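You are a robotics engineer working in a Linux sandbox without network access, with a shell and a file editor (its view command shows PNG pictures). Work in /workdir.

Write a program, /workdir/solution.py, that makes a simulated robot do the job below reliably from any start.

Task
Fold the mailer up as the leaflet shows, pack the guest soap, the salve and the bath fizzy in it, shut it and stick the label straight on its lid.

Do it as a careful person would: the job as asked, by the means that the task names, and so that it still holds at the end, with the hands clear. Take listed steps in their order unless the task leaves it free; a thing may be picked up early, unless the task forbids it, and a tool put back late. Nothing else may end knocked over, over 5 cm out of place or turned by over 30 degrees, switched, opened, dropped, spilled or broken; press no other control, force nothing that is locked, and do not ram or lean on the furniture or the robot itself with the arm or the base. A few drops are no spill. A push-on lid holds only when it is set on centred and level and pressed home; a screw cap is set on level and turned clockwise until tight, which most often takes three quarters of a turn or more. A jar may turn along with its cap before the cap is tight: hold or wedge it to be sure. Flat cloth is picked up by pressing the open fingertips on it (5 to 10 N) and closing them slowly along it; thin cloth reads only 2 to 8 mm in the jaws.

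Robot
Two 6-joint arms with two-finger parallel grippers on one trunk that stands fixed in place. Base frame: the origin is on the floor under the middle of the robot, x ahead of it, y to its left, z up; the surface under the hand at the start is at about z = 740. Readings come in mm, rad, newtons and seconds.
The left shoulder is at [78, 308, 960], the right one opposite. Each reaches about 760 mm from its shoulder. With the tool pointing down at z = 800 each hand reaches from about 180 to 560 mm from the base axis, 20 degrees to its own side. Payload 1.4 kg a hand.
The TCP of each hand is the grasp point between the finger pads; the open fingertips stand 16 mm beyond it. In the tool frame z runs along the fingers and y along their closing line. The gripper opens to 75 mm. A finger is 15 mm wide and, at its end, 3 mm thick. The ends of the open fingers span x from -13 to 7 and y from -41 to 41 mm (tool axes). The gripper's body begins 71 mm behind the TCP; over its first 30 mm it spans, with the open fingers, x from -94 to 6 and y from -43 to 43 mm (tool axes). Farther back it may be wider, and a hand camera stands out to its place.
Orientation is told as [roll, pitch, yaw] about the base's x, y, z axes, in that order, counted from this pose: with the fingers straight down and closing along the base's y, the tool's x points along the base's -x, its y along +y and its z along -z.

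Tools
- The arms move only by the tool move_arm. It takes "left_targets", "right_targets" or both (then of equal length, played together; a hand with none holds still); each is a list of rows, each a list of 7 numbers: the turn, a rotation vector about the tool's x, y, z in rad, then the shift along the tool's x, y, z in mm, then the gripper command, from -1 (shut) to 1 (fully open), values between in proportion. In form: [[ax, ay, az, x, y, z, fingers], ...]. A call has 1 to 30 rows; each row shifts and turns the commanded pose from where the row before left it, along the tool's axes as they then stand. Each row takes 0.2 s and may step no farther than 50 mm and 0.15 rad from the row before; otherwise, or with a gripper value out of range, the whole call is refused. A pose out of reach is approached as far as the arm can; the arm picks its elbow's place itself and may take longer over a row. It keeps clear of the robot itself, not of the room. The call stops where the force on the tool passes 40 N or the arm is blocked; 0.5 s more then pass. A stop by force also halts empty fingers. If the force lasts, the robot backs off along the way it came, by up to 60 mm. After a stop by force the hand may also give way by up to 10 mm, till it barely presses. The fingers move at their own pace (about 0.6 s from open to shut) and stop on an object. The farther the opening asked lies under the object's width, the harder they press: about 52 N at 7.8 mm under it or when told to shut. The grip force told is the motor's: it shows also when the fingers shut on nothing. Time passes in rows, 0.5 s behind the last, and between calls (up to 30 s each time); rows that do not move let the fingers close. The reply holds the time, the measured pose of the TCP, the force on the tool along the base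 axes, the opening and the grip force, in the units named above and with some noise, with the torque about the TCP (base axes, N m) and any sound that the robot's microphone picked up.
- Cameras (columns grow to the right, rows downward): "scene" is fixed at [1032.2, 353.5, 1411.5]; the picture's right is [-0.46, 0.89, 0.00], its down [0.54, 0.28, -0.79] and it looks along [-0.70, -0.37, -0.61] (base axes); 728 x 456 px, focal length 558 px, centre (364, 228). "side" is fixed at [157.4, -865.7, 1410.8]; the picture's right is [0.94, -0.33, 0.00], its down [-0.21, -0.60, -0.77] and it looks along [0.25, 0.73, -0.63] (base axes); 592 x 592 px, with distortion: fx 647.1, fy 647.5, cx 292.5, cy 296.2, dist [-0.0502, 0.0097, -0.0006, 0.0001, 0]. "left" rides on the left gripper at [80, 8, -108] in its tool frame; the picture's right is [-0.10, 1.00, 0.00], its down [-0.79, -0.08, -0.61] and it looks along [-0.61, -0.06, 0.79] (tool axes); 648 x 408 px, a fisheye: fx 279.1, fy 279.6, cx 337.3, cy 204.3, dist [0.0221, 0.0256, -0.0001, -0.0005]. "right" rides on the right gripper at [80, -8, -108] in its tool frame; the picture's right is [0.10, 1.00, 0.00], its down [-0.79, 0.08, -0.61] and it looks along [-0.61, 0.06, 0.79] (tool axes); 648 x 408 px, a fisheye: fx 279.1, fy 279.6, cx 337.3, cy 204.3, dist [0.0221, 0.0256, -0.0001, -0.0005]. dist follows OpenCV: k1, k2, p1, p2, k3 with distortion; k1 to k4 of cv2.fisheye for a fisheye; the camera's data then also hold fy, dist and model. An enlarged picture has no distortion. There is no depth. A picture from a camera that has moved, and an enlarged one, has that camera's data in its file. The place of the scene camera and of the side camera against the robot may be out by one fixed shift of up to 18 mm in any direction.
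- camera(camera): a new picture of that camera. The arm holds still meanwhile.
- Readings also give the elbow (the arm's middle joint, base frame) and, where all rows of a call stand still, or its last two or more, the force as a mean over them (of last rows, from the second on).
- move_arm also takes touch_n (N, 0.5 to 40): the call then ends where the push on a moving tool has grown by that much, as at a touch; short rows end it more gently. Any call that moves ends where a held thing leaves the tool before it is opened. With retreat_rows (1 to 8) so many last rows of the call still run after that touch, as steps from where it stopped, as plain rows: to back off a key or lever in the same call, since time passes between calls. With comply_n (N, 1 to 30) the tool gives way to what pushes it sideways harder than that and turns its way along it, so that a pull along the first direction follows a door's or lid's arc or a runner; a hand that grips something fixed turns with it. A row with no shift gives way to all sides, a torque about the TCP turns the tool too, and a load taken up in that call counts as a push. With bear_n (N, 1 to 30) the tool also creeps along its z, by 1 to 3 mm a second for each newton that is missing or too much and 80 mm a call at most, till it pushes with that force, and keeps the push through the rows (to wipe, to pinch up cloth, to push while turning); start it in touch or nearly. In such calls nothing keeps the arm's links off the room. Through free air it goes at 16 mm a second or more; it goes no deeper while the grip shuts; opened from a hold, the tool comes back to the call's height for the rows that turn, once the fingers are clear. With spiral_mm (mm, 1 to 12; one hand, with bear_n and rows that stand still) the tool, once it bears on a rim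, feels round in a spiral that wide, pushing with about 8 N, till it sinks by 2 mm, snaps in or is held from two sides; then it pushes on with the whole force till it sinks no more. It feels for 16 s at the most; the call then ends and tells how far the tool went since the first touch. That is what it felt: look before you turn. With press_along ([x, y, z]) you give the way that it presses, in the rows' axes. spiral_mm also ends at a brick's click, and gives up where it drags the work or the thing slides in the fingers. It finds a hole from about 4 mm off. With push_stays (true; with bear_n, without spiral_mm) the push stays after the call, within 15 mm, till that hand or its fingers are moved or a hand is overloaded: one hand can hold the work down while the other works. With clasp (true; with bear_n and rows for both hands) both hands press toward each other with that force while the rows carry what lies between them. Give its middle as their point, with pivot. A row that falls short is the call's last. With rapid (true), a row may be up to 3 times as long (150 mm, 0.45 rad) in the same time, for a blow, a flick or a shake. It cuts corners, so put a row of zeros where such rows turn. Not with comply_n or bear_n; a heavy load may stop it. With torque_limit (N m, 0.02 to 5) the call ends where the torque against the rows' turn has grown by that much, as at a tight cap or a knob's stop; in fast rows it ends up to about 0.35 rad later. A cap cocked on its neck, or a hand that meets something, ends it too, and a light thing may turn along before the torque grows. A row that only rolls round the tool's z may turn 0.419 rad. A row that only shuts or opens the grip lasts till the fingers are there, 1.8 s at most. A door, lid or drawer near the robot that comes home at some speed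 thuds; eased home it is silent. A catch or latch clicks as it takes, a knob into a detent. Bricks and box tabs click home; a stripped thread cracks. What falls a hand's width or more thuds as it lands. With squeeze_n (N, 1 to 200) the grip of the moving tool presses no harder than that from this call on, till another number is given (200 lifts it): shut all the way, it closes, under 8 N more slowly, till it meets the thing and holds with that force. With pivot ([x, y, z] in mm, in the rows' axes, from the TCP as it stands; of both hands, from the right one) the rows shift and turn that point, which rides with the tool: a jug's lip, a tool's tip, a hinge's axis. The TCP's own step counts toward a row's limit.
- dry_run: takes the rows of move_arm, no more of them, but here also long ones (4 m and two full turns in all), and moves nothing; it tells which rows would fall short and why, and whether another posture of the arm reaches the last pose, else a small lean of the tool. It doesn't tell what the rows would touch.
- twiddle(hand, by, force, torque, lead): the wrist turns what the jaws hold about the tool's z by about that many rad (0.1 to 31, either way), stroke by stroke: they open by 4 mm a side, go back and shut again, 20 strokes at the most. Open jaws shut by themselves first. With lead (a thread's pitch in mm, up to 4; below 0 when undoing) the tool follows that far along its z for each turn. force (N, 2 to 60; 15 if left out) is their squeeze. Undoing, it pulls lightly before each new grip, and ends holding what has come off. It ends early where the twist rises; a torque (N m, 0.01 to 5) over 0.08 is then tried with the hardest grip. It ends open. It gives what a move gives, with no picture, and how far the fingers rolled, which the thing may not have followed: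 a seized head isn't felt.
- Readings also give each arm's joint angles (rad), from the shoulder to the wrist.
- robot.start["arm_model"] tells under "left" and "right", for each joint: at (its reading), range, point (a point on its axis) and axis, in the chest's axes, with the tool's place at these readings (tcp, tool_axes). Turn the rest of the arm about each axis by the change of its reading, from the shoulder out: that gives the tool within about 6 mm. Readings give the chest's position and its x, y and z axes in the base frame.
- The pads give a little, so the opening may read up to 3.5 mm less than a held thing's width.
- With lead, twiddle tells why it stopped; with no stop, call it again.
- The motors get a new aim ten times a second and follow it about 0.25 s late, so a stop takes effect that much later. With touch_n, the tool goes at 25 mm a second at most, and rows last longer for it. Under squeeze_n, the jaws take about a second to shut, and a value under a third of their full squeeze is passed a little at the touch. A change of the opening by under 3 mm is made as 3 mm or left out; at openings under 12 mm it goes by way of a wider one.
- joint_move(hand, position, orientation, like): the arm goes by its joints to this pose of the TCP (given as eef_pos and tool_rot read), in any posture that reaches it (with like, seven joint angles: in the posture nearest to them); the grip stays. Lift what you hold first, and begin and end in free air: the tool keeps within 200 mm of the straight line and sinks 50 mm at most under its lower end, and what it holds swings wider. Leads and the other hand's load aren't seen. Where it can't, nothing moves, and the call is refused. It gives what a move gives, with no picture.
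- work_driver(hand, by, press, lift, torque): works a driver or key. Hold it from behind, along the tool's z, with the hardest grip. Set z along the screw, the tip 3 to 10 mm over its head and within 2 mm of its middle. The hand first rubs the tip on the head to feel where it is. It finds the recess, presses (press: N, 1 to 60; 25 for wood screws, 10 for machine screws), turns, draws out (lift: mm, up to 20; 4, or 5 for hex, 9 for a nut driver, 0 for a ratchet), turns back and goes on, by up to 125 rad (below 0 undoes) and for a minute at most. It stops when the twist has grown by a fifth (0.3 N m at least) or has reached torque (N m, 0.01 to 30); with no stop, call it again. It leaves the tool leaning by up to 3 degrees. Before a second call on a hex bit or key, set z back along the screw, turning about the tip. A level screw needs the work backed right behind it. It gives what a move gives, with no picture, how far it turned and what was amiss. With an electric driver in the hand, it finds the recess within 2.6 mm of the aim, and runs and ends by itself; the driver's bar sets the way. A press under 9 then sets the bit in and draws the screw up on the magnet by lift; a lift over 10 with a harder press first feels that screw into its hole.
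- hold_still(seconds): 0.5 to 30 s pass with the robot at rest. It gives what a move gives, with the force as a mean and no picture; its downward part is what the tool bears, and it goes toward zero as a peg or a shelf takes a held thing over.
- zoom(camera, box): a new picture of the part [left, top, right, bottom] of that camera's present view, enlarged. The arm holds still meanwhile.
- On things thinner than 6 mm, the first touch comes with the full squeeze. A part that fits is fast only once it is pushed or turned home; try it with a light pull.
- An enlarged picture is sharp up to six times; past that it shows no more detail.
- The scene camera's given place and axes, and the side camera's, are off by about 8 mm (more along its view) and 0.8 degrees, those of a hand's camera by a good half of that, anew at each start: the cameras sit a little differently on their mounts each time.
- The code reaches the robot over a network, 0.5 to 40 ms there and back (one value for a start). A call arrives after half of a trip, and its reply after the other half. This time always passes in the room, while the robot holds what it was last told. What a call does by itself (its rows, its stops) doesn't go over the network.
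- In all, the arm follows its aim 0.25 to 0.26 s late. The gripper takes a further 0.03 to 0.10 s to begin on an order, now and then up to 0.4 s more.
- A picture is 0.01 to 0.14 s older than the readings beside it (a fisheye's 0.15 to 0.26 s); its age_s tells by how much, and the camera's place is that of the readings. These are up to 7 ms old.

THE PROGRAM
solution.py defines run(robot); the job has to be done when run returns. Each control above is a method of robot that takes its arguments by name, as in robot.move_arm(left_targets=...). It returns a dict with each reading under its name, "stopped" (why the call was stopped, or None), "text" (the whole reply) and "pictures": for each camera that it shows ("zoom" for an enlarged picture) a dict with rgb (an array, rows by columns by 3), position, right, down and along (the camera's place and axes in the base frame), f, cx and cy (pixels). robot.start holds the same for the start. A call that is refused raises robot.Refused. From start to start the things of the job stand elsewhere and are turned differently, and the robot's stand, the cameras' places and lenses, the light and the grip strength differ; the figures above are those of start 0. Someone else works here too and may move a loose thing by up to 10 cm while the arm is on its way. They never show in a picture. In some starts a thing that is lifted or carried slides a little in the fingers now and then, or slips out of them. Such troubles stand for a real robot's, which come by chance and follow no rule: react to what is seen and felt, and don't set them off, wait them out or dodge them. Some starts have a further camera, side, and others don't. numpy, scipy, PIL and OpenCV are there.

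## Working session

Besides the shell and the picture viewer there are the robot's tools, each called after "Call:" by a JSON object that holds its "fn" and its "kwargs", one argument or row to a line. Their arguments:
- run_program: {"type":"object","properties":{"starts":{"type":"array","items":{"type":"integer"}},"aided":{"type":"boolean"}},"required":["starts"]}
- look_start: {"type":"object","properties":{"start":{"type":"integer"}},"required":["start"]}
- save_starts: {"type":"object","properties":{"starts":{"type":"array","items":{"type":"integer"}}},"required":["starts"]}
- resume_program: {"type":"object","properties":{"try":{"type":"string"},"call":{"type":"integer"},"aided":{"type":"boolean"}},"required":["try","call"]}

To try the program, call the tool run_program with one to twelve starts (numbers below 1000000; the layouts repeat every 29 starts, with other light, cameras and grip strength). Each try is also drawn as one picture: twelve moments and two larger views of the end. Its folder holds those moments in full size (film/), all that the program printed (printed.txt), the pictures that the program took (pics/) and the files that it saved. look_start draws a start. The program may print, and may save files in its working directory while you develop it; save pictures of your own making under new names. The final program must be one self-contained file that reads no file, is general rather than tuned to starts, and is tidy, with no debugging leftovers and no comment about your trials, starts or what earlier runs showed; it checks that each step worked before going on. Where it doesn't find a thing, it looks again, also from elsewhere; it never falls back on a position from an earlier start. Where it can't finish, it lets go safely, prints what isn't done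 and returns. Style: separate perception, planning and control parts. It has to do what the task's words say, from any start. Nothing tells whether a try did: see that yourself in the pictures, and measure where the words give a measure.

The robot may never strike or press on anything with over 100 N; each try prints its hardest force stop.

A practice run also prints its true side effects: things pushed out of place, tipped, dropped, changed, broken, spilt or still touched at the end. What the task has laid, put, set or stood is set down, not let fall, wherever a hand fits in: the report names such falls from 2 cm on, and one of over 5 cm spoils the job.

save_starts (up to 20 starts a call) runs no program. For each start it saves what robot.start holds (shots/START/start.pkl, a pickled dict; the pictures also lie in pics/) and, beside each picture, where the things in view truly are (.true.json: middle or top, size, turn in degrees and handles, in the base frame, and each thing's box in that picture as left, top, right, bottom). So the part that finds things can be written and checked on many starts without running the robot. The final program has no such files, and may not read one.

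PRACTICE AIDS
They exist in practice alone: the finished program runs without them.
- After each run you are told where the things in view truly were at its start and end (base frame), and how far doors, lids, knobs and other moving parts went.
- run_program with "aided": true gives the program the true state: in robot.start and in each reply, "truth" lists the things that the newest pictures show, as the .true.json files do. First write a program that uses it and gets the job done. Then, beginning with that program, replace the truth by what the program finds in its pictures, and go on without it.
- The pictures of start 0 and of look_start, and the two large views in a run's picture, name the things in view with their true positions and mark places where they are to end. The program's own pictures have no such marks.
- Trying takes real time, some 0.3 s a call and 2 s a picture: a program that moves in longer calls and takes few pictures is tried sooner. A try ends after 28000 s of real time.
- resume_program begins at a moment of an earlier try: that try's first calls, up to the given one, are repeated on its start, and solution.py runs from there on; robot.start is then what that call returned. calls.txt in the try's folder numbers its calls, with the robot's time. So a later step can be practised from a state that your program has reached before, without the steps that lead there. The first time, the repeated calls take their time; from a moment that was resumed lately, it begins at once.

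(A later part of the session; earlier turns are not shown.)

View /workdir/tmp/m.png

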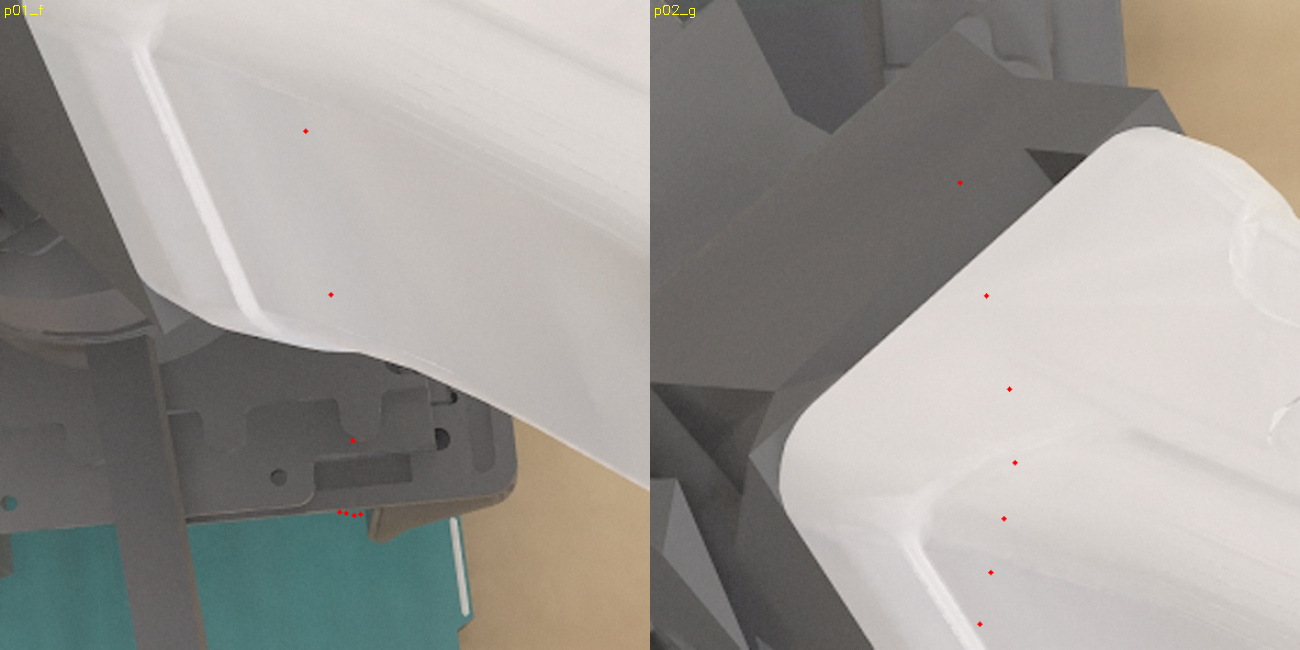

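```bash
cd /workdir
python3 - <<'EOF'
s=open('sim.py').read()
s=s.replace('''size=".0012" pos=''','''friction="1.5" size=".0012" pos=''')
open('sim.py','w').write(s)
s=open('src/45_folds.py').read()
a=s.index('def around_ears'); b=s.index('def inner_wall(')
s=s[:a]+'''def bridging_ears(wall, newtons=0.0):
    """The rear finger's slanting edge lies on the back ear's; with the wall up the other lies on the front ear's."""
    spot = apply(panel_frames({"back": wall, "right back ear": 90})["right back ear"], (138, 101, CARD / 2))
    step = Waypoint(spot - (0, 4, 0), -180, (47, 0), 24, newtons * DOWN, finger=-FORWARD)
    return step.but(pose=step.pose @ pose((17, 0, 15)))


def stand_back_wall(wall):
    """The fingers follow the back ear down and forward, till they bear on both ears."""
    return [bridging_ears(wall).but((20, 0, 40)), bridging_ears(wall).but((0, 0, 5))] + [
        bridging_ears(angle, newtons) for angle, newtons in np.linspace((wall, 4), (87, 9), 5)] + [bridging_ears(87, 16)]


'''+s[b:]
open('src/45_folds.py','w').write(s)
EOF
python3 build.py
cat > tmp/d11.py <<'EOF'
import sys; sys.path.insert(0,'/workdir')
from des import *
rest=float(sys.argv[1]); mu=float(sys.argv[2]); y=float(sys.argv[3]); h=sys.argv[4]; o=OTHER[h]
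job=scene((385,y,-90),(538,y-364,-72),740,mu=(mu,.4,.35),k=2e-3,angles={'back':rest,'front':50,f'{h} front ear':86,f'{h} back ear':80}); watch(job); G=on_table(385,y,-90)
job.mark=lambda *a:0; job.take_front_wall(o,G); del job.mark; job.observe(); job.tips=h[0].upper(); job.views=((-90,8),(90-90*SIDE[h],8),(-90,80)); job.at=(100*SIDE[h],0,70); job.span=170
job.play(h,stand_back_wall(job.angles['back']),'d',1,(1,-1))
job.leave_front_wall(o); job.mark('alone'); job.sim.save(2)
EOF
python3 tmp/d11.py 50 .35 -22 right| tail -16; python3 tmp/d11.py 50 1.3 -160 left| tail -16
```

```text
  1 t15 [388.7, -26.4, -91.1] front=85 back=45 rfe=86 rbe=80 | Lfin1/front 17
  2 t16 [388.7, -26.4, -91.1] front=85 back=46 rfe=86 rbe=79 | Rfin0/right back ear 5.3
  3 t17 [388.7, -26.3, -91.1] front=85 back=57 rfe=86 rbe=80 | Rfin0/right back ear 6.3
  4 t17 [388.7, -26.3, -91.1] front=85 back=67 rfe=86 rbe=80 | Rfin0/right back ear 7.3
  5 t18 [388.7, -26.3, -91.1] front=85 back=79 rfe=86 rbe=80 | Rfin0/right back ear 9.5
  6 t19 [389.0, -26.1, -91.3] front=86 back=86 rfe=86 rbe=81 | Rfin0/right back ear 10.1, Rfin0/right front ear 2.9
  7 t19 [388.9, -26.0, -91.2] front=86 back=87 rfe=86 rbe=80 | Rfin0/right front ear 8.2, Rfin0/right back ear 13.6
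d t19 [388.9, -26.0, -91.2] front=86 back=87 rfe=86 rbe=80 |  
alone t21 [388.9, -26.0, -91.2] front=85 back=86 rfe=85 rbe=79 | Rfin0/right front ear 9.9, Rfin0/right back ear 13.6 r[73.5  1.1 50.8] g23.5
   ! {'LIMIT left 6': 0} go_both<go return self.go_both({hand: stroke}, speed, **optio [[31, 46, 101, 3, 52, 133]]
  1 t15 [388.5, -157.1, -89.3] front=86 back=46 lfe=86 lbe=80 | Rfin1/front 17.9
   ! {'LIMIT left 6': 0} go_both<go return self.go_both({hand: stroke}, speed, **optio [[31, 47, 102, 3, 53, 133]]
  2 t16 [388.5, -157.2, -89.3] front=86 back=45 lfe=86 lbe=81 | Lfin0/left back ear 4.3
   ! {'LIMIT left 6': 0} go_both<go return self.go_both({hand: stroke}, speed, **optio [[32, 46, 105, 1, 54, 134]]
  3 t17 [388.5, -157.2, -89.3] front=86 back=56 lfe=86 lbe=82 | Lfin0/left back ear 6.4
   ! {'LIMIT left 6': 0} go_both<go return self.go_both({hand: stroke}, speed, **optio [[33, 45, 108, -1, 55, 135]]
  4 t18 [388.5, -157.2, -89.3] front=86 back=68 lfe=86 lbe=81 | Lfin0/left back ear 6.2
   ! {'LIMIT left 6': 0} go_both<go return self.go_both({hand: stroke}, speed, **optio [[34, 45, 111, -4, 56, 135]]
  5 t19 [388.6, -157.6, -89.1] front=86 back=72 lfe=86 lbe=80 | Lfin0/left back ear 6.4, Lfin0/left front ear 2.4
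   ! {'LIMIT left 6': 0} go_both<go return self.go_both({hand: stroke}, speed, **optio [[35, 45, 113, -6, 57, 136]]
  6 t20 [387.7, -158.0, -89.2] front=87 back=72 lfe=88 lbe=82 | Lfin0/left back ear 7.1, Lfin0/left front ear 8.2
   ! {'LIMIT left 6': 0} go_both<go return self.go_both({hand: stroke}, speed, **optio [[35, 45, 113, -4, 59, 136]]
  7 t21 [387.3, -158.2, -89.3] front=87 back=72 lfe=88 lbe=81 | Lfin0/left back ear 7.3, Lfin0/left front ear 13.4
d t21 [387.3, -158.2, -89.3] front=87 back=72 lfe=88 lbe=81 |  !!margin -18 wp6 (380, -160, -90) [ 35.  44. 113.  -9.  53. 136.]
alone t22 [387.0, -158.3, -89.3] front=87 back=73 lfe=87 lbe=80 | Lfin0/left back ear 10.9, Lfin0/left front ear 13.4 l[-75.   -0.2  51.4] g23.3
```

View /workdir/tmp/m.png

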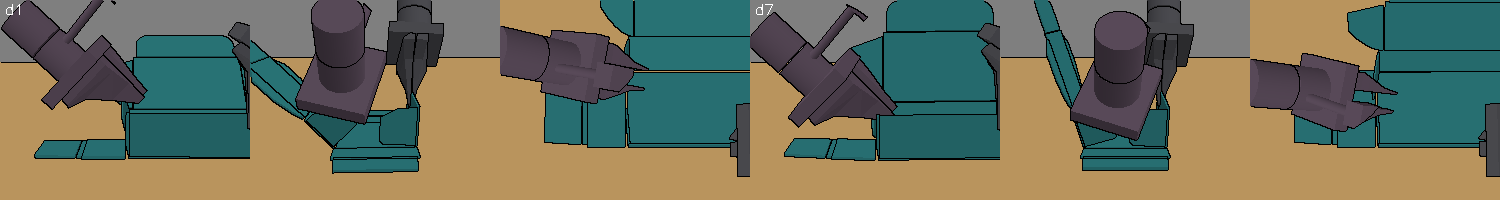

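```bash
cd /workdir
cat > tmp/h3.py <<'EOF'
import sys; sys.path.insert(0,'/workdir')
from des import *
for x in (370,400,430):
  print(x,[int(np.degrees(min(joint_margin('right',on_table(x,y,-90)@w.pose) for w in stand_back_wall(48)))) for y in(-180,-120,-60,-20,0,35)])
geos=[Geo(b,feeder=(b[0]+60,b[1]-300,-90),leaf=b[0]+230) for b in((385,-160,-90),(385,-10,-90))]
for walls,end in(((45,58),150),((86,),130)):
  def make(x):
    out=[]
    for w in walls:
      for a in np.linspace(-25,end,6):
        h,lx,ly=(np.interp(a,(-25,50,end),x[i:i+3]) for i in(0,3,6))
        ang={'back':w,'right back ear':a,'front':87,'right front ear':88,'right flap':8,'lid':3}
        p=pushing_panel('right back ear',(135,56.5+x[9]),ang,h,(lx,ly)).pose
        out.append(({'right':(p,0),'left':(mir('left',holding_front(88).pose) if end==150 else rest_pose('left')@np.eye(4)*0+grip((-300,0,200)),3)},{**ang,'right back ear':max(a+6,0)}))
    return out
  for seed in (0,1): search(geos,make,[(-150,20)]*3+[(0,60)]*3+[(-40,30)]*3+[(20,34)],ok=(('Rfin0','ear'),('Lfin','front'),('Lfin','bottom'),('Rfin0','bottom'),('Rfin0','back'),('Rfin0','table'),('Rfin0','outer')),seed=seed,it=30,pop=6)
EOF
timeout 550 python3 tmp/h3.py
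```

```text
370 [26, 32, 25, 15, 10, 2]
400 [23, 32, 26, 16, 11, 4]
430 [19, 31, 26, 17, 12, 5]
[-94. -73. -60.  42.  32.  38.   9. -27. -35.  34.] 7.6 ('Rfin1/right back ear', 1)
[ -62. -115. -107.   13.   36.   27.  -39.  -28.  -24.   34.] 3.4 ('Rfin1/right back ear', 1)
[-110.  -82. -122.   19.   46.   53.   -3.  -36.  -27.   29.] 7.2 ('Rfin1/right front ear', 0)
[-101.  -60. -146.   33.   40.   46.   -9.  -31.  -23.   33.] 8.1 ('Rbody/right flap', 0)
```

```bash
cd /workdir && python3 - <<'EOF'
s=open('src/45_folds.py').read()
a=s.index('def fold_front_ear'); b=s.index('def bridging_ears(')
s=s[:a]+'''def pushing_front_ear(wall, ear):
    heading, *lean = (np.interp(ear, (-25, 142), ends) for ends in ((-45, 0), (30, 16), (-5, 0)))
    return pushing_panel("right front ear", (133, -84), {"front": wall, "right front ear": ear}, heading, lean,
                         max(ear, 0) / 75)


def pushing_back_ear(wall, ear):
    heading, *lean = (np.interp(ear, (-25, 50, 142), values) for values in
                      ((-95, -78, -10 - 1.3 * wall), (38, 38, 46), (30 - 0.4 * wall, -30, -30)))
    return pushing_panel("right back ear", (134, 89), {"back": wall, "right back ear": ear}, heading, lean,
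                         max(ear, 0) / 75)


def fold_ear(name, wall, degrees):
    """The stroke that pushes a wall's ear round, and the one that leaves it."""
    push = functools.partial(pushing_front_ear if name == "front" else pushing_back_ear, wall)
    approach = [(25, -15, 60)] if name == "front" else [(45, 0, 60), (25, 0, 5)]
    slack = sprung_back(degrees) - 25
    clear = push(slack).but((0, 0, 25), back=30)
    return ([*map(push(-25).but, approach), *map(push, np.linspace(-25, degrees, 9))],
            [*map(push, np.linspace(degrees, slack, 4)), clear, clear.but((30, 0, 50))])


'''+s[b:]
s=s.replace('''def inner_wall(''','''def holding_ears(opening=0.0):
    """Fingers that pinch the ends of both ears."""
    return Waypoint((95, 8, 8), -90, (0, -28), opening)


def inner_wall(''',1)
open('src/45_folds.py','w').write(s)
s=open('src/00_head.py').read().replace("import itertools","import functools\nimport itertools"); open('src/00_head.py','w').write(s)
s=open('src/40_plan.py').read().replace("0.655 * (degrees - 12)","0.61 * degrees - 3.5"); open('src/40_plan.py','w').write(s)
s=open('src/60_job.py').read()
a=s.index('    def overfold_back_wall'); b=s.index('    def take_front_wall(')
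s=s[:a]+s[b:]
a=s.index('    def fold_ears'); b=s.index('    def fold_side(')
s=s[:a]+'''    def fold_ears(self, hand, degrees):
        for wall in ("front", "back"):
            self.observe(wall)
            push, leave = fold_ear(wall, self.angles[wall], degrees)
            self.do(hand, push)
            self.rig.wait(SETTING_TIME)
            self.mark("ear", f"{hand} {wall} ear", wall)
            self.go(hand, leave, 80)

'''+s[b:]
open('src/60_job.py','w').write(s)
s=open('sim.py').read().replace("up=.655*(a-12)","up=.61*a-3.5"); open('sim.py','w').write(s)
EOF
python3 build.py
cat > tmp/d11.py <<'EOF'
import sys; sys.path.insert(0,'/workdir')
from des import *
rest=float(sys.argv[1]); mu=float(sys.argv[2]); y=float(sys.argv[3])
job=scene((385,y,-90),(538,y-364,-72),740,mu=(mu,.4,.35),k=2e-3,angles={'back':rest,'front':50,'right flap':7}); watch(job); G=on_table(385,y,-90)
job.mark=lambda *a:0; job.take_front_wall('left',G); del job.mark; job.observe()
job.fold_ears('right',142); job.observe(); job.mark('ears')
job.play('right',stand_back_wall(job.angles['back']),'V')
job.leave_front_wall('left'); job.mark('alone')
job.fold_ears('left',115); job.observe(); job.mark('ears')
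w=holding_ears(56); job.play('left',[w.but(back=60),w,w.but(opening=8),holding_ears()],'pinch')
job.withdraw('right',(0,0,5),(30,0,50)); job.mark('end')
EOF
python3 tmp/d11.py 52 .35 -22 | tail -26; python3 tmp/d11.py 45 1.0 -160 | tail -26
```

```text
ear t22 [387.1, -20.4, -90.4] front=87 back=48 rfe=140 rf=7 | Lfin1/front 4.9
ear t40 [387.9, -20.0, -89.8] front=87 back=40 rfe=83 rbe=131 rf=7 | Lfin1/front 0.8
ears t43 [388.0, -19.9, -89.8] front=87 back=43 rfe=83 rbe=78 rf=7 | Lfin1/front 1
V t54 [388.3, -19.8, -90.0] front=87 back=88 rfe=83 rbe=77 rf=7 |  
alone t55 [388.3, -19.8, -90.0] front=87 back=88 rfe=82 rbe=76 rf=7 | 
ear t67 [388.4, -19.7, -90.0] front=86 back=86 lfe=119 rfe=81 rbe=75 rf=7 | 
ear t83 [388.1, -19.5, -89.9] front=85 back=85 lfe=70 lbe=111 rfe=80 rbe=73 rf=7 | 
ears t86 [388.1, -19.4, -89.8] front=85 back=85 lfe=70 lbe=65 rfe=79 rbe=72 rf=7 | 
pinch t91 [388.3, -18.4, -90.0] front=85 back=84 lfe=89 lbe=89 rfe=76 rbe=68 rf=7 | Lfin1/left front ear 3.9, Lfin2/left front ear 9.5, Lfin1/left back ear 9.8 
end t92 [387.8, -20.0, -89.4] front=55 back=83 lfe=68 lbe=89 rfe=77 rbe=71 rf=7 | Lfin1/left front ear 3.5, Lfin2/left front ear 5.2, Lfin1/left back ear 4.2
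ear t23 [390.8, -158.4, -89.9] front=86 back=40 rfe=140 rf=7 | 
   ! {'LIMIT right 4': 0} travel<do<fold_ears self.do(hand, push) [[-16, 86, 14, 107, 58, -19]]
   ! {'LIMIT right 4': 0} go_both<go<do<fold_ears self.do(hand, push) [[-7, 32, 127, -10, 43, -21]]
ear t41 [387.8, -157.5, -89.3] front=88 back=42 rfe=83 rbe=138 rf=7 | Lfin1/front 1.2
ears t44 [388.1, -158.4, -89.6] front=87 back=40 rfe=83 rbe=82 rf=7 | Lfin1/front 1.6
V t55 [388.6, -158.3, -89.8] front=87 back=86 rfe=82 rbe=85 rf=7 |  
alone t56 [388.6, -158.3, -89.8] front=87 back=86 rfe=81 rbe=85 rf=7 | 
ear t68 [389.6, -158.0, -90.3] front=86 back=86 lfe=121 rfe=79 rbe=83 rf=7 | 
ear t85 [389.5, -157.9, -90.3] front=85 back=85 lfe=72 lbe=111 rfe=77 rbe=82 rf=7 | 
ears t88 [389.5, -157.8, -90.3] front=85 back=85 lfe=72 lbe=65 rfe=76 rbe=81 rf=7 | 
pinch t93 [391.5, -157.2, -91.4] front=82 back=84 lfe=88 lbe=88 rfe=73 rbe=79 rf=7 | Lfin1/left front ear 8.8, Lfin2/left front ear 5.3 
end t95 [392.1, -158.4, -91.5] front=82 back=84 lfe=88 lbe=88 rfe=76 rbe=79 rf=7 | Lfin1/left front ear 8.4, Lfin2/left front ear 4.5, Lfin1/left back ear 4.4
```

```bash
cd /workdir && cut -c1-220 runs/049_start3/log.txt | head -14; cat > exp/e38.py <<'EOF'
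def run(robot):
    job=self=begin(robot); rig=job.rig
    PEEK.update(['ears','v7','lears','end'])
    job.observe('back'); job.mark('start')
    ax=panel_frames(self.angles)['lid']; T=turn_about(apply(ax,PANELS['right flap'].hinge),ax[:3,:3]@PANELS['right flap'].axis,-self.angles['right flap']-7)
    held=self.here('right'); held=held.but(pose=T@held.pose); self.go('right',[held]); job.mark('flat')
    self.go('left',[self.here('left').but(opening=12),holding_front(62,opening=12)]+2*[holding_front(62)]); job.mark('regrip')
    held=held.but(opening=40); job.go('right',[held,held.but(back=45)]); 
    self.go('left',[holding_front(100).but((0,0,3)),holding_front(90).but(force=3*DOWN)]); job.observe('back','front'); job.mark('stood'); checkpoint(job,'stood')
    job.fold_ears('right',142); job.observe('back'); job.mark('ears'); checkpoint(job,'ears')
    st=stand_back_wall(self.angles['back']); self.do('right',st[:2])
    for i in range(2,len(st)): self.go('right',st[i:i+1],30); job.mark(f'v{i}')
    close(job,'v','right',(95,0,45),40); checkpoint(job,'v')
    self.leave_front_wall('left'); FRESH[0]=True; job.mark('alone')
    job.fold_ears('left',115); job.observe(); job.mark('lears'); checkpoint(job,'lears')
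    w=holding_ears(56); job.do('left',[w.but(back=60),w,w.but(opening=8),holding_ears()]); job.mark('pinch')
    job.withdraw('right',(0,0,5),(30,0,50)); FRESH[0]=True; job.mark('end'); checkpoint(job,'end')
EOF
python3 build.py exp/e38.py runs/049_start3/ck_caught.pkl
```

```text
observe [335. -22. 742. -90.   0.] {}
pin left (30, 172) 0 [16, 0] 20
lift t114 #94 L[-30.3 166.4   1.2] F[-5. -1. 20.] g0.0 R[126.9 174.8  25.6] F[-2. 10. -1.] g40.0 | rf=8 | box [335. -22. 742. -90.   0.]
pin left (10, -20) 15 [0, 0] 22
heave (0, 50, 6) [86 24  6] t136 #101 L[-14.3 -23.9   1. ] F[ 0. -0. 14.] g0.0 R[108.1  58.9 116.1] F[1. 2. 1.] g2.2 | rf=28 back=80 lid=4 | box [333. -18. 742. -88.   0.]
tilt t153 #108 L[-67.  -95.7  98.3] F[ 1. -1.  1.] g64.4 R[101.1 159.5  71.6] F[ -1. -10.   0.] g2.2 | rf=41 back=38 lo=2 | box [393. -13. 759. -90.  15.]
catch t159 #110 L[-68.2 -76.3  36.2] F[2. 1. 1.] g6.7 R[105.2 133.2  93.5] F[ 0.  1. -1.] g2.2 | rf=25 front=45 lo=1 lid=4 back=48 | box [390. -11. 747. -90.   5.]
CHECKPOINT caught call 111
observe [390. -11. 747. -90.   5.] {'back': 48.2}
swing (130, -4, 22) t166 #114 L[-72.1 -83.2  33.9] F[-6. -3.  0.] g2.5 R[108.2 -20.8  91.7] F[7. 1. 4.] g2.2 | rf=-2 front=60 lid=3 | box [380.   3. 744. -90.   1.]
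down t167 #115 L[-73.2 -82.5  34.4] F[-6. -3.  0.] g2.5 R[109.3 -20.3  88.4] F[5. 0. 7.] g2.2 | rf=-3 front=60 lid=3 | box [381.   4. 744. -91.   1.]
observe [386.   4. 741. -93.   0.] {'back': 128.0}
route short left 4
meet t180 #121 L[-47.9  22.3  47.3] F[1. 4. 0.] g0.0 R[125.6 -10.3  85.5] F[ 2. -1.  5.] g2.0 | rf=-5 lbe=-1 back=131 lid=-1 rbe=-1 ro=1 | box [385.   4. 741. -92.   0.]
resume at call 111
```

Call:
{"fn": "resume_program", "kwargs": {
  "try": "049_start3",
  "call": 111,
  "aided": true
}}

```text
start 3: the program ran to its end; ended at 269 s after 52 calls; force stops 4, the hardest at 60 N; side effects: none; picture: runs/060_start3/film.png
truly, at the start (base frame, mm): mailer middle [417.0, -44.0, 741.0], turned -102.0 degrees; guest soap middle [525.0, 282.0, 757.0], turned 115.0 degrees; mailer inside top [420.0, -45.0, 743.0], turned -102.0 degrees; salve middle [602.0, 278.0, 756.0], turned 107.0 degrees; bath fizzy middle [620.0, 357.0, 756.0], turned -68.0 degrees; label middle [502.0, -438.0, 815.0], turned -72.0 degrees; body wash bottle middle [249.0, 667.0, 1155.0], turned 3.0 degrees; body wash bottle middle [368.0, 668.0, 1155.0], turned -3.0 degrees; body lotion bottle middle [249.0, 666.0, 842.0], turned 0.0 degrees; body wash bottle middle [309.0, 713.0, 1155.0], turned -1.0 degrees; body lotion bottle middle [132.0, 661.0, 842.0], turned 1.0 degrees; body lotion bottle middle [367.0, 664.0, 842.0], turned 1.0 degrees; body lotion bottle middle [310.0, 706.0, 842.0], turned 7.0 degrees; body wash bottle middle [426.0, 713.0, 1155.0], turned 7.0 degrees; body wash bottle middle [485.0, 672.0, 1155.0], turned 0.0 degrees; body lotion bottle middle [74.0, 706.0, 842.0], turned 5.0 degrees
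truly, at the end (base frame, mm): mailer middle [370.0, 73.0, 742.0], turned -82.0 degrees; guest soap middle [535.0, 252.0, 757.0], turned 116.0 degrees; mailer inside top [374.0, 74.0, 743.0], turned -82.0 degrees; salve middle [602.0, 278.0, 756.0], turned 107.0 degrees; bath fizzy middle [621.0, 357.0, 756.0], turned -68.0 degrees; label middle [502.0, -438.0, 815.0], turned -72.0 degrees; mailer left outer wall middle [353.0, 200.0, 742.0], turned to -0.0 degrees (shut 90.0, open 0.0); mailer left wall top middle [348.0, 232.0, 742.0], turned to 0.0 degrees (shut 90.0, open 0.0); mailer left front ear middle [278.0, 182.0, 761.0], turned to 0.4 degrees (shut 90.0, open 0.0); mailer left back ear middle [436.0, 203.0, 750.0], turned to -1.5 degrees (shut 90.0, open 0.0); mailer left inner wall middle [344.0, 263.0, 742.0], turned to -0.0 degrees (shut 90.0, open 0.0); mailer right wall top middle [391.0, -85.0, 742.0], turned to -0.2 degrees (shut 90.0, open 0.0); mailer right inner wall middle [395.0, -117.0, 742.0], turned to -0.1 degrees (shut 90.0, open 0.0); mailer right front ear middle [310.0, -56.0, 760.0], turned to -0.7 degrees (shut 90.0, open 0.0); mailer front wall middle [293.0, 63.0, 761.0], turned to 43.8 degrees (shut 90.0, open 0.0); mailer right outer wall middle [387.0, -53.0, 742.0], turned to 0.2 degrees (shut 90.0, open 0.0)
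truly, parts that move: mailer right lid wing turns from 90 (shut) to 0 (open) degrees: 24.9 at the start, 1.3 to 33.4 on the way, 19.7 at the end; mailer left front ear turns from 90 (shut) to 0 (open) degrees: 0.4 at the start, 0.4 to 0.4 on the way, 0.4 at the end; mailer front wall turns from 90 (shut) to 0 (open) degrees: 44.8 at the start, 43.8 to 90.9 on the way, 43.8 at the end; mailer right back ear turns from 90 (shut) to 0 (open) degrees: 0.1 at the start, -10.5 to 0.6 on the way, 0.6 at the end; mailer left outer wall turns from 90 (shut) to 0 (open) degrees: 0.7 at the start, -1.7 to 1.7 on the way, -0 at the end; mailer lid turns from 90 (shut) to 0 (open) degrees: 4.4 at the start, -37.3 to 19.7 on the way, 14.1 at the end; mailer left wall top turns from 90 (shut) to 0 (open) degrees: -0 at the start, -0 to -0 on the way, 0 at the end; mailer right outer wall turns from 90 (shut) to 0 (open) degrees: 0.2 at the start, -0.1 to 1.6 on the way, 0.2 at the end
```

```bash
cd /workdir && ./last.sh 5 360
```

```text
runs/060_start3 12:16
observe [390. -11. 747. -90.   5.] {'back': 48.2}
start t160 #112 L[-58.  -81.6  36.4] F[ 4.  2. -1.] g6.7 R[115.3 128.3  93.5] F[-1.  1. -2.] g2.2 | rf=25 front=45 lo=1 lid=4 back=48 | box [390. -11. 747. -90.   5.]
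   [113] stopped in row 8 (right hand): the force on the tool passed its limit at 54 N (the readings are from after the stop); the commanded pose is now the measured one
flat t162 #113 L[-57.4 -79.1  37.5] F[-0. -0. -0.] g7.0 R[112.7 134.1  73.2] F[-1.  7. 23.] g2.2 | rf=3 front=44 lo=1 lid=20 ro=2 | box [393. -10. 748. -89.   5.]
regrip t169 #114 L[-58.7 -69.3  35.7] F[ 1. -2.  5.] g3.4 R[111.6 136.   81.6] F[2. 6. 5.] g2.2 | rf=1 front=53 lo=1 lid=14 ro=1 | box [392.  -5. 747. -91.   5.]
   [115] stopped in row 4 (right hand): the force on the tool passed its limit at 53 N (the readings are from after the stop); the commanded pose is now the measured one
observe [399.  -3. 746. -91.   5.] {'back': 39.0, 'front': 82.2}
stood t172 #117 L[-48.6 -59.6  40.6] F[ 1.  4. -1.] g2.2 R[115.6 118.3  78.3] F[1. 6. 1.] g12.6 | rf=17 front=82 lo=1 ro=1 lid=8 | box [399.  -3. 746. -91.   5.]
CHECKPOINT stood call 118
observe [399.  -3. 746. -91.   5.] {'front': 82.2}
   [121] stopped in row 6 (right hand): the force on the tool passed its limit at 55 N (the readings are from after the stop); the commanded pose is now the measured one
ear t184 #122 L[-58.7 -80.6  34.9] F[-2. -1.  0.] g2.2 R[116.8 -34.1  74.7] F[ 3. -4. 12.] g2.2 | rf=26 front=91 rbe=-4 ro=1 lo=-2 | box [372.   5. 744. -94.   1.]
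   [123] stopped in row 4 (right hand): the force on the tool passed its limit at 60 N (the readings are from after the stop); the commanded pose is now the measured one
observe [381.  23. 742. -89.   0.] {'back': 114.0}
   [126] stopped in row 23 (right hand): the held thing left the tool; the commanded pose is now the measured one
ear t199 #127 L[-44.1 -61.7  33.2] F[-0. -1.  1.] g2.2 R[101.    3.6  13. ] F[ 0. -0.  0.] g0.0 | front=90 rbe=1 back=13 | box [372.  13. 742. -92.   1.]
observe [373.  13. 742. -92.   1.] {'back': 13.0}
ears t205 #129 L[-51.  -56.   33.3] F[-0. -1.  0.] g2.2 R[157.5  17.2 112.6] F[-0.  1. -3.] g0.0 | front=90 rbe=1 | box [373.  13. 742. -92.   1.]
CHECKPOINT ears call 131
v2 t214 #134 L[-51.  -55.8  33.3] F[-0. -0.  1.] g2.2 R[76.  72.  48.6] F[ 1. -4.  2.] g24.1 | front=90 rbe=1 rf=20 back=13 lid=14 | box [373.  13. 742. -92.   1.]
v3 t215 #135 L[-51.2 -55.6  33.2] F[-0. -0.  0.] g2.2 R[77.6 53.2 52.5] F[ 1.  7. -4.] g24.1 | front=90 rbe=1 back=13 rf=20 | box [373.  13. 742. -92.   1.]
v4 t216 #136 L[-51.2 -55.6  33.2] F[ 1. -1.  1.] g2.2 R[78.5 33.  52.5] F[ 0.  5. -4.] g24.1 | front=90 rbe=1 back=13 | box [373.  13. 742. -92.   1.]
v5 t218 #137 L[-51.2 -55.6  33.2] F[-0. -1.  0.] g2.2 R[80.  13.  46.3] F[-0.  4. -3.] g24.1 | front=90 rbe=1 back=13 | box [373.  13. 742. -92.   1.]
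v6 t219 #138 L[-51.2 -55.6  33.2] F[-0. -1. -1.] g2.2 R[81.  -3.9 34.6] F[ 0.  2. -2.] g24.1 | front=90 rbe=1 back=13 | box [373.  13. 742. -92.   1.]
v7 t220 #139 L[-51.2 -55.6  33.2] F[-1. -1. -0.] g2.2 R[87.9 -4.4 23.2] F[0. 1. 2.] g24.1 | front=90 rbe=1 back=13 | box [373.  13. 742. -92.   1.]
CHECKPOINT v call 142
alone t223 #144 L[-69.6 -57.9  68. ] F[ 1. -0. -3.] g44.2 R[87.9 -4.3 23.3] F[1. 0. 2.] g24.1 | front=54 rbe=1 back=14 | box [383.  13. 752. -93.  10.]
observe [383.  13. 752. -93.  10.] {'front': 54.3}
   [146] stopped in row 7 (left hand): the held thing left the tool; the commanded pose is now the measured one
ear t236 #148 L[-81.5 -43.6  45.9] F[-3. -3.  1.] g0.0 R[ 87.6 -11.3  24.6] F[1. 1. 0.] g24.1 | rfe=-1 front=44 back=20 rbe=1 | box [368.  88. 742. -79.   0.]
observe [368.  88. 742. -79.   0.] {'back': 20.0}
ear t256 #153 L[-78.7  72.4  47.6] F[-1. -1. -1.] g0.0 R[158.7 -31.8  24.6] F[0. 1. 1.] g24.1 | lbe=-2 rfe=-1 rbe=1 | box [370.  74. 741. -82.   0.]
observe [370.  74. 741. -82.   0.] {}
lears t259 #155 L[-191.7   58.6  127.9] F[ 2.  1. -3.] g0.0 R[146.  -23.5  24.6] F[0. 0. 1.] g24.1 | rfe=-1 rbe=1 lbe=-2 front=44 | box [370.  74. 741. -82.   0.]
CHECKPOINT lears call 157
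pinch t266 #159 L[-94.7   8.2   7.4] F[-1. -0.  1.] g0.0 R[146.  -23.5  24.6] F[-1.  1.  0.] g24.1 | rfe=-1 lbe=-2 rbe=1 | box [370.  73. 742. -82.   0.]
end t268 #161 L[-94.7   8.2   7.4] F[0. 0. 0.] g0.0 R[161.9 -16.9  99.9] F[-1.  1. -4.] g24.1 | lbe=-2 rfe=-1 front=44 | box [370.  73. 742. -82.   0.]
CHECKPOINT end call 163
```

View /workdir/tmp/m.png

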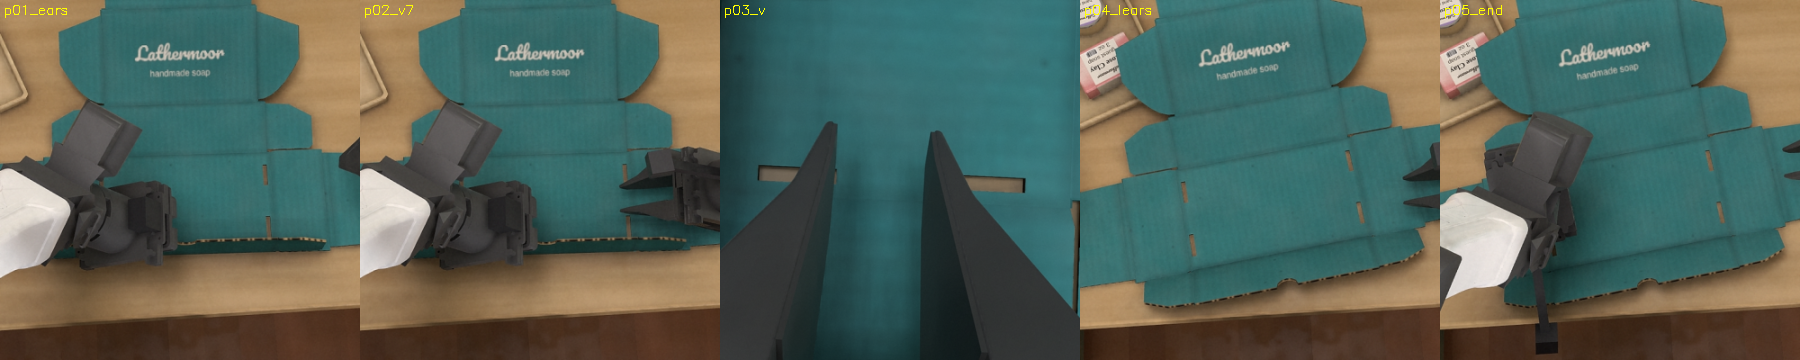

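```bash
cd /workdir && python3 - <<'EOF'
s=open('src/45_folds.py').read()
s=s.replace('''def plan_overswing(room, hand, box):
    """The holds between which a hand takes the half-raised back wall farthest over and flattens the flap."""
    for wall, flap, slant in itertools.product(range(130, 100, -4), range(-4, 27, 6), range(18, 51, 4)):
        end = (wall, flap, slant)
        if has_room(room, hand, box, leave_flap(end)):
            for start in ((62, first, slant) for first in (24, 32, 40)):
                if has_room(room, hand, box, swing_lid(start, end)):
                    return start, end
    raise Failure("the back wall can't be bent over here")''','''def plan_second_heave(room, hand, box):
    """The holds with which a hand takes the half-raised lid, bends it over, flattens the flap and lets it rest."""
    for wall, slant, flap in itertools.product(range(108, 80, -4), range(22, 51, 4), (24, 32, 40)):
        start, bent, slack = (56, flap, slant), (wall, -7, slant), (72, -2, slant)
        if has_room(room, hand, box, swing_lid(start, bent) + swing_lid(bent, slack) + leave_flap(slack)):
            return start, bent, slack
    raise Failure("the back wall can't be bent over here")''')
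open('src/45_folds.py','w').write(s)
s=open('src/60_job.py').read()
s=s.replace('''    def take_front_wall(''','''    def set_walls(self):
        start, bent, slack = plan_second_heave(self.room, "right", self.box)
        self.go("right", [self.last["right"].but(opening=14), holding_flap(*start, 14)] + 2 * [holding_flap(*start)])
        self.go("right", swing_lid(start, bent))
        self.rig.wait(SETTING_TIME)
        self.mark(f"swing {bent}", "back")
        self.go("right", swing_lid(bent, slack, effort=0) + leave_flap(slack), 80)
        self.go("left", [anchor_front_wall(104)])
        self.rig.wait(SETTING_TIME)
        self.mark("front set", "front")
        self.go("left", [anchor_front_wall(62)])
        self.leave_front_wall("left")

    def take_front_wall(''').replace("[anchor_front_wall()]","[anchor_front_wall(62)]")
s=s.replace('''        self.do(hand, [around.but((0, -4, 0), back=45)])
        self.mark("above")
''','').replace("self.go(hand, [holding_front(88).but((0, 0, 1))])","self.go(hand, [holding_front(90).but(force=2 * DOWN)])")
open('src/60_job.py','w').write(s)
s=open('src/45_folds.py').read()
s=s.replace("def anchor_front_wall():","def anchor_front_wall(angle):").replace("holding_front(62, 42, 0, 66, 14)","holding_front(angle, 42, 0, 66, 14)")
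open('src/45_folds.py','w').write(s)
s=open('exp/dev.py').read()
s=s.replace("            return r\n        return g","            if 'passed its limit' in (r.get('stopped') or '') and ABORT[0]: raise SystemExit('force stop')\n            return r\n        return g\nABORT=[True]")
open('exp/dev.py','w').write(s)
s=open('exp/e38.py').read()
a=s.index("    job.observe('back'); job.mark('start')"); b=s.index("job.observe('back','front'); job.mark('stood')")
s=s[:a]+"    G=job.box; job.set_walls(); job.observe(); job.mark('free'); checkpoint(job,'free'); job.take_front_wall('left',G); "+s[b:]
open('exp/e38.py','w').write(s)
EOF
python3 build.py exp/e38.py runs/049_start3/ck_caught.pkl
```

```text
resume at call 111
```

Call:
{"fn": "resume_program", "kwargs": {
  "try": "049_start3",
  "call": 111,
  "aided": true
}}

```text
start 3: the program crashed; ended at 160 s after 0 calls; force stops 0; side effects: wj mailer front is still touched; wj mailer right dust is still touched; picture: runs/061_start3/film.png
truly, at the start (base frame, mm): mailer middle [417.0, -44.0, 741.0], turned -102.0 degrees; guest soap middle [525.0, 282.0, 757.0], turned 115.0 degrees; mailer inside top [420.0, -45.0, 743.0], turned -102.0 degrees; salve middle [602.0, 278.0, 756.0], turned 107.0 degrees; bath fizzy middle [620.0, 357.0, 756.0], turned -68.0 degrees; label middle [502.0, -438.0, 815.0], turned -72.0 degrees; body wash bottle middle [249.0, 667.0, 1155.0], turned 3.0 degrees; body wash bottle middle [368.0, 668.0, 1155.0], turned -3.0 degrees; body lotion bottle middle [249.0, 666.0, 842.0], turned 0.0 degrees; body wash bottle middle [309.0, 713.0, 1155.0], turned -1.0 degrees; body lotion bottle middle [132.0, 661.0, 842.0], turned 1.0 degrees; body lotion bottle middle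 [367.0, 664.0, 842.0], turned 1.0 degrees; body lotion bottle middle [310.0, 706.0, 842.0], turned 7.0 degrees; body wash bottle middle [426.0, 713.0, 1155.0], turned 7.0 degrees; body wash bottle middle [485.0, 672.0, 1155.0], turned 0.0 degrees; body lotion bottle middle [74.0, 706.0, 842.0], turned 5.0 degrees
truly, at the end (base frame, mm): mailer middle [390.0, -11.0, 747.0], turned -90.0 degrees; guest soap middle [525.0, 282.0, 757.0], turned 115.0 degrees; mailer inside top [394.0, -11.0, 748.0], turned -90.0 degrees; salve middle [602.0, 278.0, 756.0], turned 107.0 degrees; bath fizzy middle [620.0, 357.0, 756.0], turned -68.0 degrees; label middle [502.0, -438.0, 815.0], turned -72.0 degrees; mailer right lid wing middle [521.0, -115.0, 830.0], turned to 24.9 degrees (shut 90.0, open 0.0); mailer left front ear middle [315.0, 109.0, 772.0], turned to 0.4 degrees (shut 90.0, open 0.0); mailer front wall middle [315.0, -11.0, 774.0], turned to 44.8 degrees (shut 90.0, open 0.0); mailer right back ear middle [467.0, -130.0, 762.0], turned to 0.1 degrees (shut 90.0, open 0.0); mailer left outer wall middle [389.0, 117.0, 747.0], turned to 0.7 degrees (shut 90.0, open 0.0); mailer lid middle [526.0, -9.0, 823.0], turned to 4.4 degrees (shut 90.0, open 0.0); mailer left wall top middle [389.0, 149.0, 747.0], turned to -0.0 degrees (shut 90.0, open 0.0); mailer right outer wall middle [391.0, -138.0, 748.0], turned to 0.2 degrees (shut 90.0, open 0.0); mailer right wall top middle [391.0, -171.0, 749.0], turned to -0.0 degrees (shut 90.0, open 0.0); mailer back wall middle [468.0, -10.0, 762.0], turned to 48.2 degrees (shut 90.0, open 0.0)
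truly, parts that move: mailer right lid wing turns from 90 (shut) to 0 (open) degrees: 24.9 at the start, 24.9 to 24.9 on the way, 24.9 at the end; mailer left front ear turns from 90 (shut) to 0 (open) degrees: 0.4 at the start, 0.4 to 0.4 on the way, 0.4 at the end; mailer front wall turns from 90 (shut) to 0 (open) degrees: 44.8 at the start, 44.8 to 44.8 on the way, 44.8 at the end; mailer right back ear turns from 90 (shut) to 0 (open) degrees: 0.1 at the start, 0.1 to 0.1 on the way, 0.1 at the end; mailer left outer wall turns from 90 (shut) to 0 (open) degrees: 0.7 at the start, 0.7 to 0.7 on the way, 0.7 at the end; mailer lid turns from 90 (shut) to 0 (open) degrees: 4.4 at the start, 4.4 to 4.4 on the way, 4.4 at the end; mailer left wall top turns from 90 (shut) to 0 (open) degrees: -0 at the start, -0 to -0 on the way, -0 at the end; mailer right outer wall turns from 90 (shut) to 0 (open) degrees: 0.2 at the start, 0.2 to 0.2 on the way, 0.2 at the end
Traceback (most recent call last):
  File "solution.py", line 1384, in run
    G=job.box; job.set_walls(); job.observe(); job.mark('free'); checkpoint(job,'free'); job.take_front_wall('left',G); job.observe('back','front'); job.mark('stood'); checkpoint(job,'stood')
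               ~~~~~~~~~~~~~^^
  File "solution.py", line 1135, in set_walls
    start, bent, slack = plan_second_heave(self.room, "right", self.box)
                         ~~~~~~~~~~~~~~~~~^^^^^^^^^^^^^^^^^^^^^^^^^^^^^^
  File "solution.py", line 770, in plan_second_heave
    raise Failure("the back wall can't be bent over here")
<run_path>.Failure: the back wall can't be bent over here
```

```bash
cd /workdir && ./last.sh 5 360
```

```text
runs/061_start3 12:17
    start, bent, slack = plan_second_heave(self.room, "right", self.box)
                         ~~~~~~~~~~~~~~~~~^^^^^^^^^^^^^^^^^^^^^^^^^^^^^^
  File "solution.py", line 770, in plan_second_heave
    raise Failure("the back wall can't be bent over here")
<run_path>.Failure: the back wall can't be bent over here
```

View /workdir/tmp/m.png

```text
The path /workdir/tmp/m.png does not exist. Please provide a valid path.
```

```bash
cd /workdir && cat > tmp/h4.py <<'EOF'
import sys; sys.path.insert(0,'/workdir')
from des import *
room=Room(on_table(538,-426,-72),on_table(576,303,112),on_table(715,0,-90),250); B=on_table(385,-22,-90)
for wall in (62,72,84,96,108,120):
  for flap in(-7,0,12):
    print(wall,flap,[(int(room.margin('right',B@holding_flap(wall,flap,s).pose)),int(np.degrees(joint_margin('right',B@holding_flap(wall,flap,s).pose))),int(room.margin('right',B@leave_flap((wall,flap,s))[1].pose))) for s in(6,14,22,30,38,46)])
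import pickle; L=pickle.load(open('tmp/layouts.pkl','rb')); print(type(L), L[0] if isinstance(L,list) else list(L.items())[0])
EOF
python3 tmp/h4.py
```

```text
62 -7 [(-119, -59, -127), (-80, -40, -97), (-63, -31, -80), (-55, -27, -70), (-51, -25, -64), (-49, -24, -60)]
62 0 [(-10, -5, -78), (3, 1, -52), (-3, -1, -56), (-14, -7, -52), (-36, -18, -50), (-38, -19, -49)]
62 12 [(3, 1, 0), (14, 7, 13), (27, 13, 27), (40, 20, 27), (34, 17, 6), (11, 5, -32)]
72 -7 [(-86, -43, -120), (-32, -16, -80), (-12, -6, -54), (-4, -2, -44), (-3, -1, -47), (-5, -2, -48)]
72 0 [(-10, -5, -44), (4, 2, -8), (19, 9, 2), (35, 17, 4), (28, 14, 0), (20, 10, -6)]
72 12 [(3, 1, -3), (14, 7, 11), (28, 14, 26), (42, 21, 41), (56, 28, 50), (57, 28, 35)]
84 -7 [(-47, -23, -72), (6, 3, -24), (21, 10, 1), (36, 18, 15), (49, 24, 23), (49, 24, 26)]
84 0 [(-10, -5, -38), (4, 2, 8), (20, 10, 22), (36, 18, 37), (52, 26, 50), (68, 34, 47)]
84 12 [(3, 1, -6), (15, 7, 8), (29, 14, 24), (44, 22, 41), (60, 30, 57), (75, 37, 73)]
96 -7 [(-49, -24, -84), (7, 3, -31), (22, 11, 2), (38, 19, 25), (54, 27, 41), (67, 33, 54)]
96 0 [(-10, -5, -58), (5, 2, 4), (21, 10, 20), (38, 19, 36), (56, 28, 53), (73, 36, 71)]
96 12 [(3, 1, -10), (15, 7, 5), (31, 15, 23), (47, 23, 40), (64, 32, 59), (81, 40, 77)]
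108 -7 [(-50, -25, -97), (8, 4, -40), (23, 11, 0), (40, 20, 25), (58, 29, 43), (70, 35, 57)]
108 0 [(-11, -5, -82), (5, 2, -4), (23, 11, 19), (41, 20, 36), (60, 30, 55), (80, 40, 75)]
108 12 [(-3, -1, -14), (16, 8, 2), (33, 16, 21), (51, 25, 40), (64, 32, 61), (70, 35, 69)]
120 -7 [(-52, -26, -112), (8, 4, -49), (25, 12, -4), (44, 22, 24), (63, 31, 44), (64, 32, 60)]
120 0 [(-11, -5, -110), (5, 2, -16), (25, 12, 16), (45, 22, 35), (52, 26, 53), (53, 26, 52)]
120 12 [(-60, -30, -89), (4, 2, -1), (31, 15, 18), (31, 15, 26), (32, 16, 27), (37, 18, 31)]
<class 'dict'> (0, {'tray': array([[  1. ,  -0. ,   0. , 508.9],
       [  0. ,   1. ,   0. , 196. ],
       [  0. ,   0. ,   1. , 740. ],
       [  0. ,   0. ,   0. ,   1. ]]), 'feeder': array([[  -0.5,    0.8,    0. ,  379.9],
       [  -0.8,   -0.5,    0. , -540.7],
       [   0. ,    0. ,    1. ,  740. ],
       [   0. ,    0. ,    0. ,    1. ]]), 'box': array([[   0.3,    0.9,    0. ,  312. ],
       [  -0.9,    0.3,    0. , -195. ],
       [   0. ,    0. ,    1. ,  740. ],
       [   0. ,    0. ,    0. ,    1. ]]), 'label': array([[  -0.5,    0.8,    0. ,  348. ],
       [  -0.8,   -0.5,   -0. , -520. ],
       [  -0. ,    0. ,    1. ,  740. ],
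       [   0. ,    0. ,    0. ,    1. ]]), 'goods': {'guest soap': (array([507., 251., 757.]), 5.0), 'salve': (array([477., 180., 756.]), -3.0), 'bath fizzy': (array([545., 135., 756.]), -178.0)}})
```

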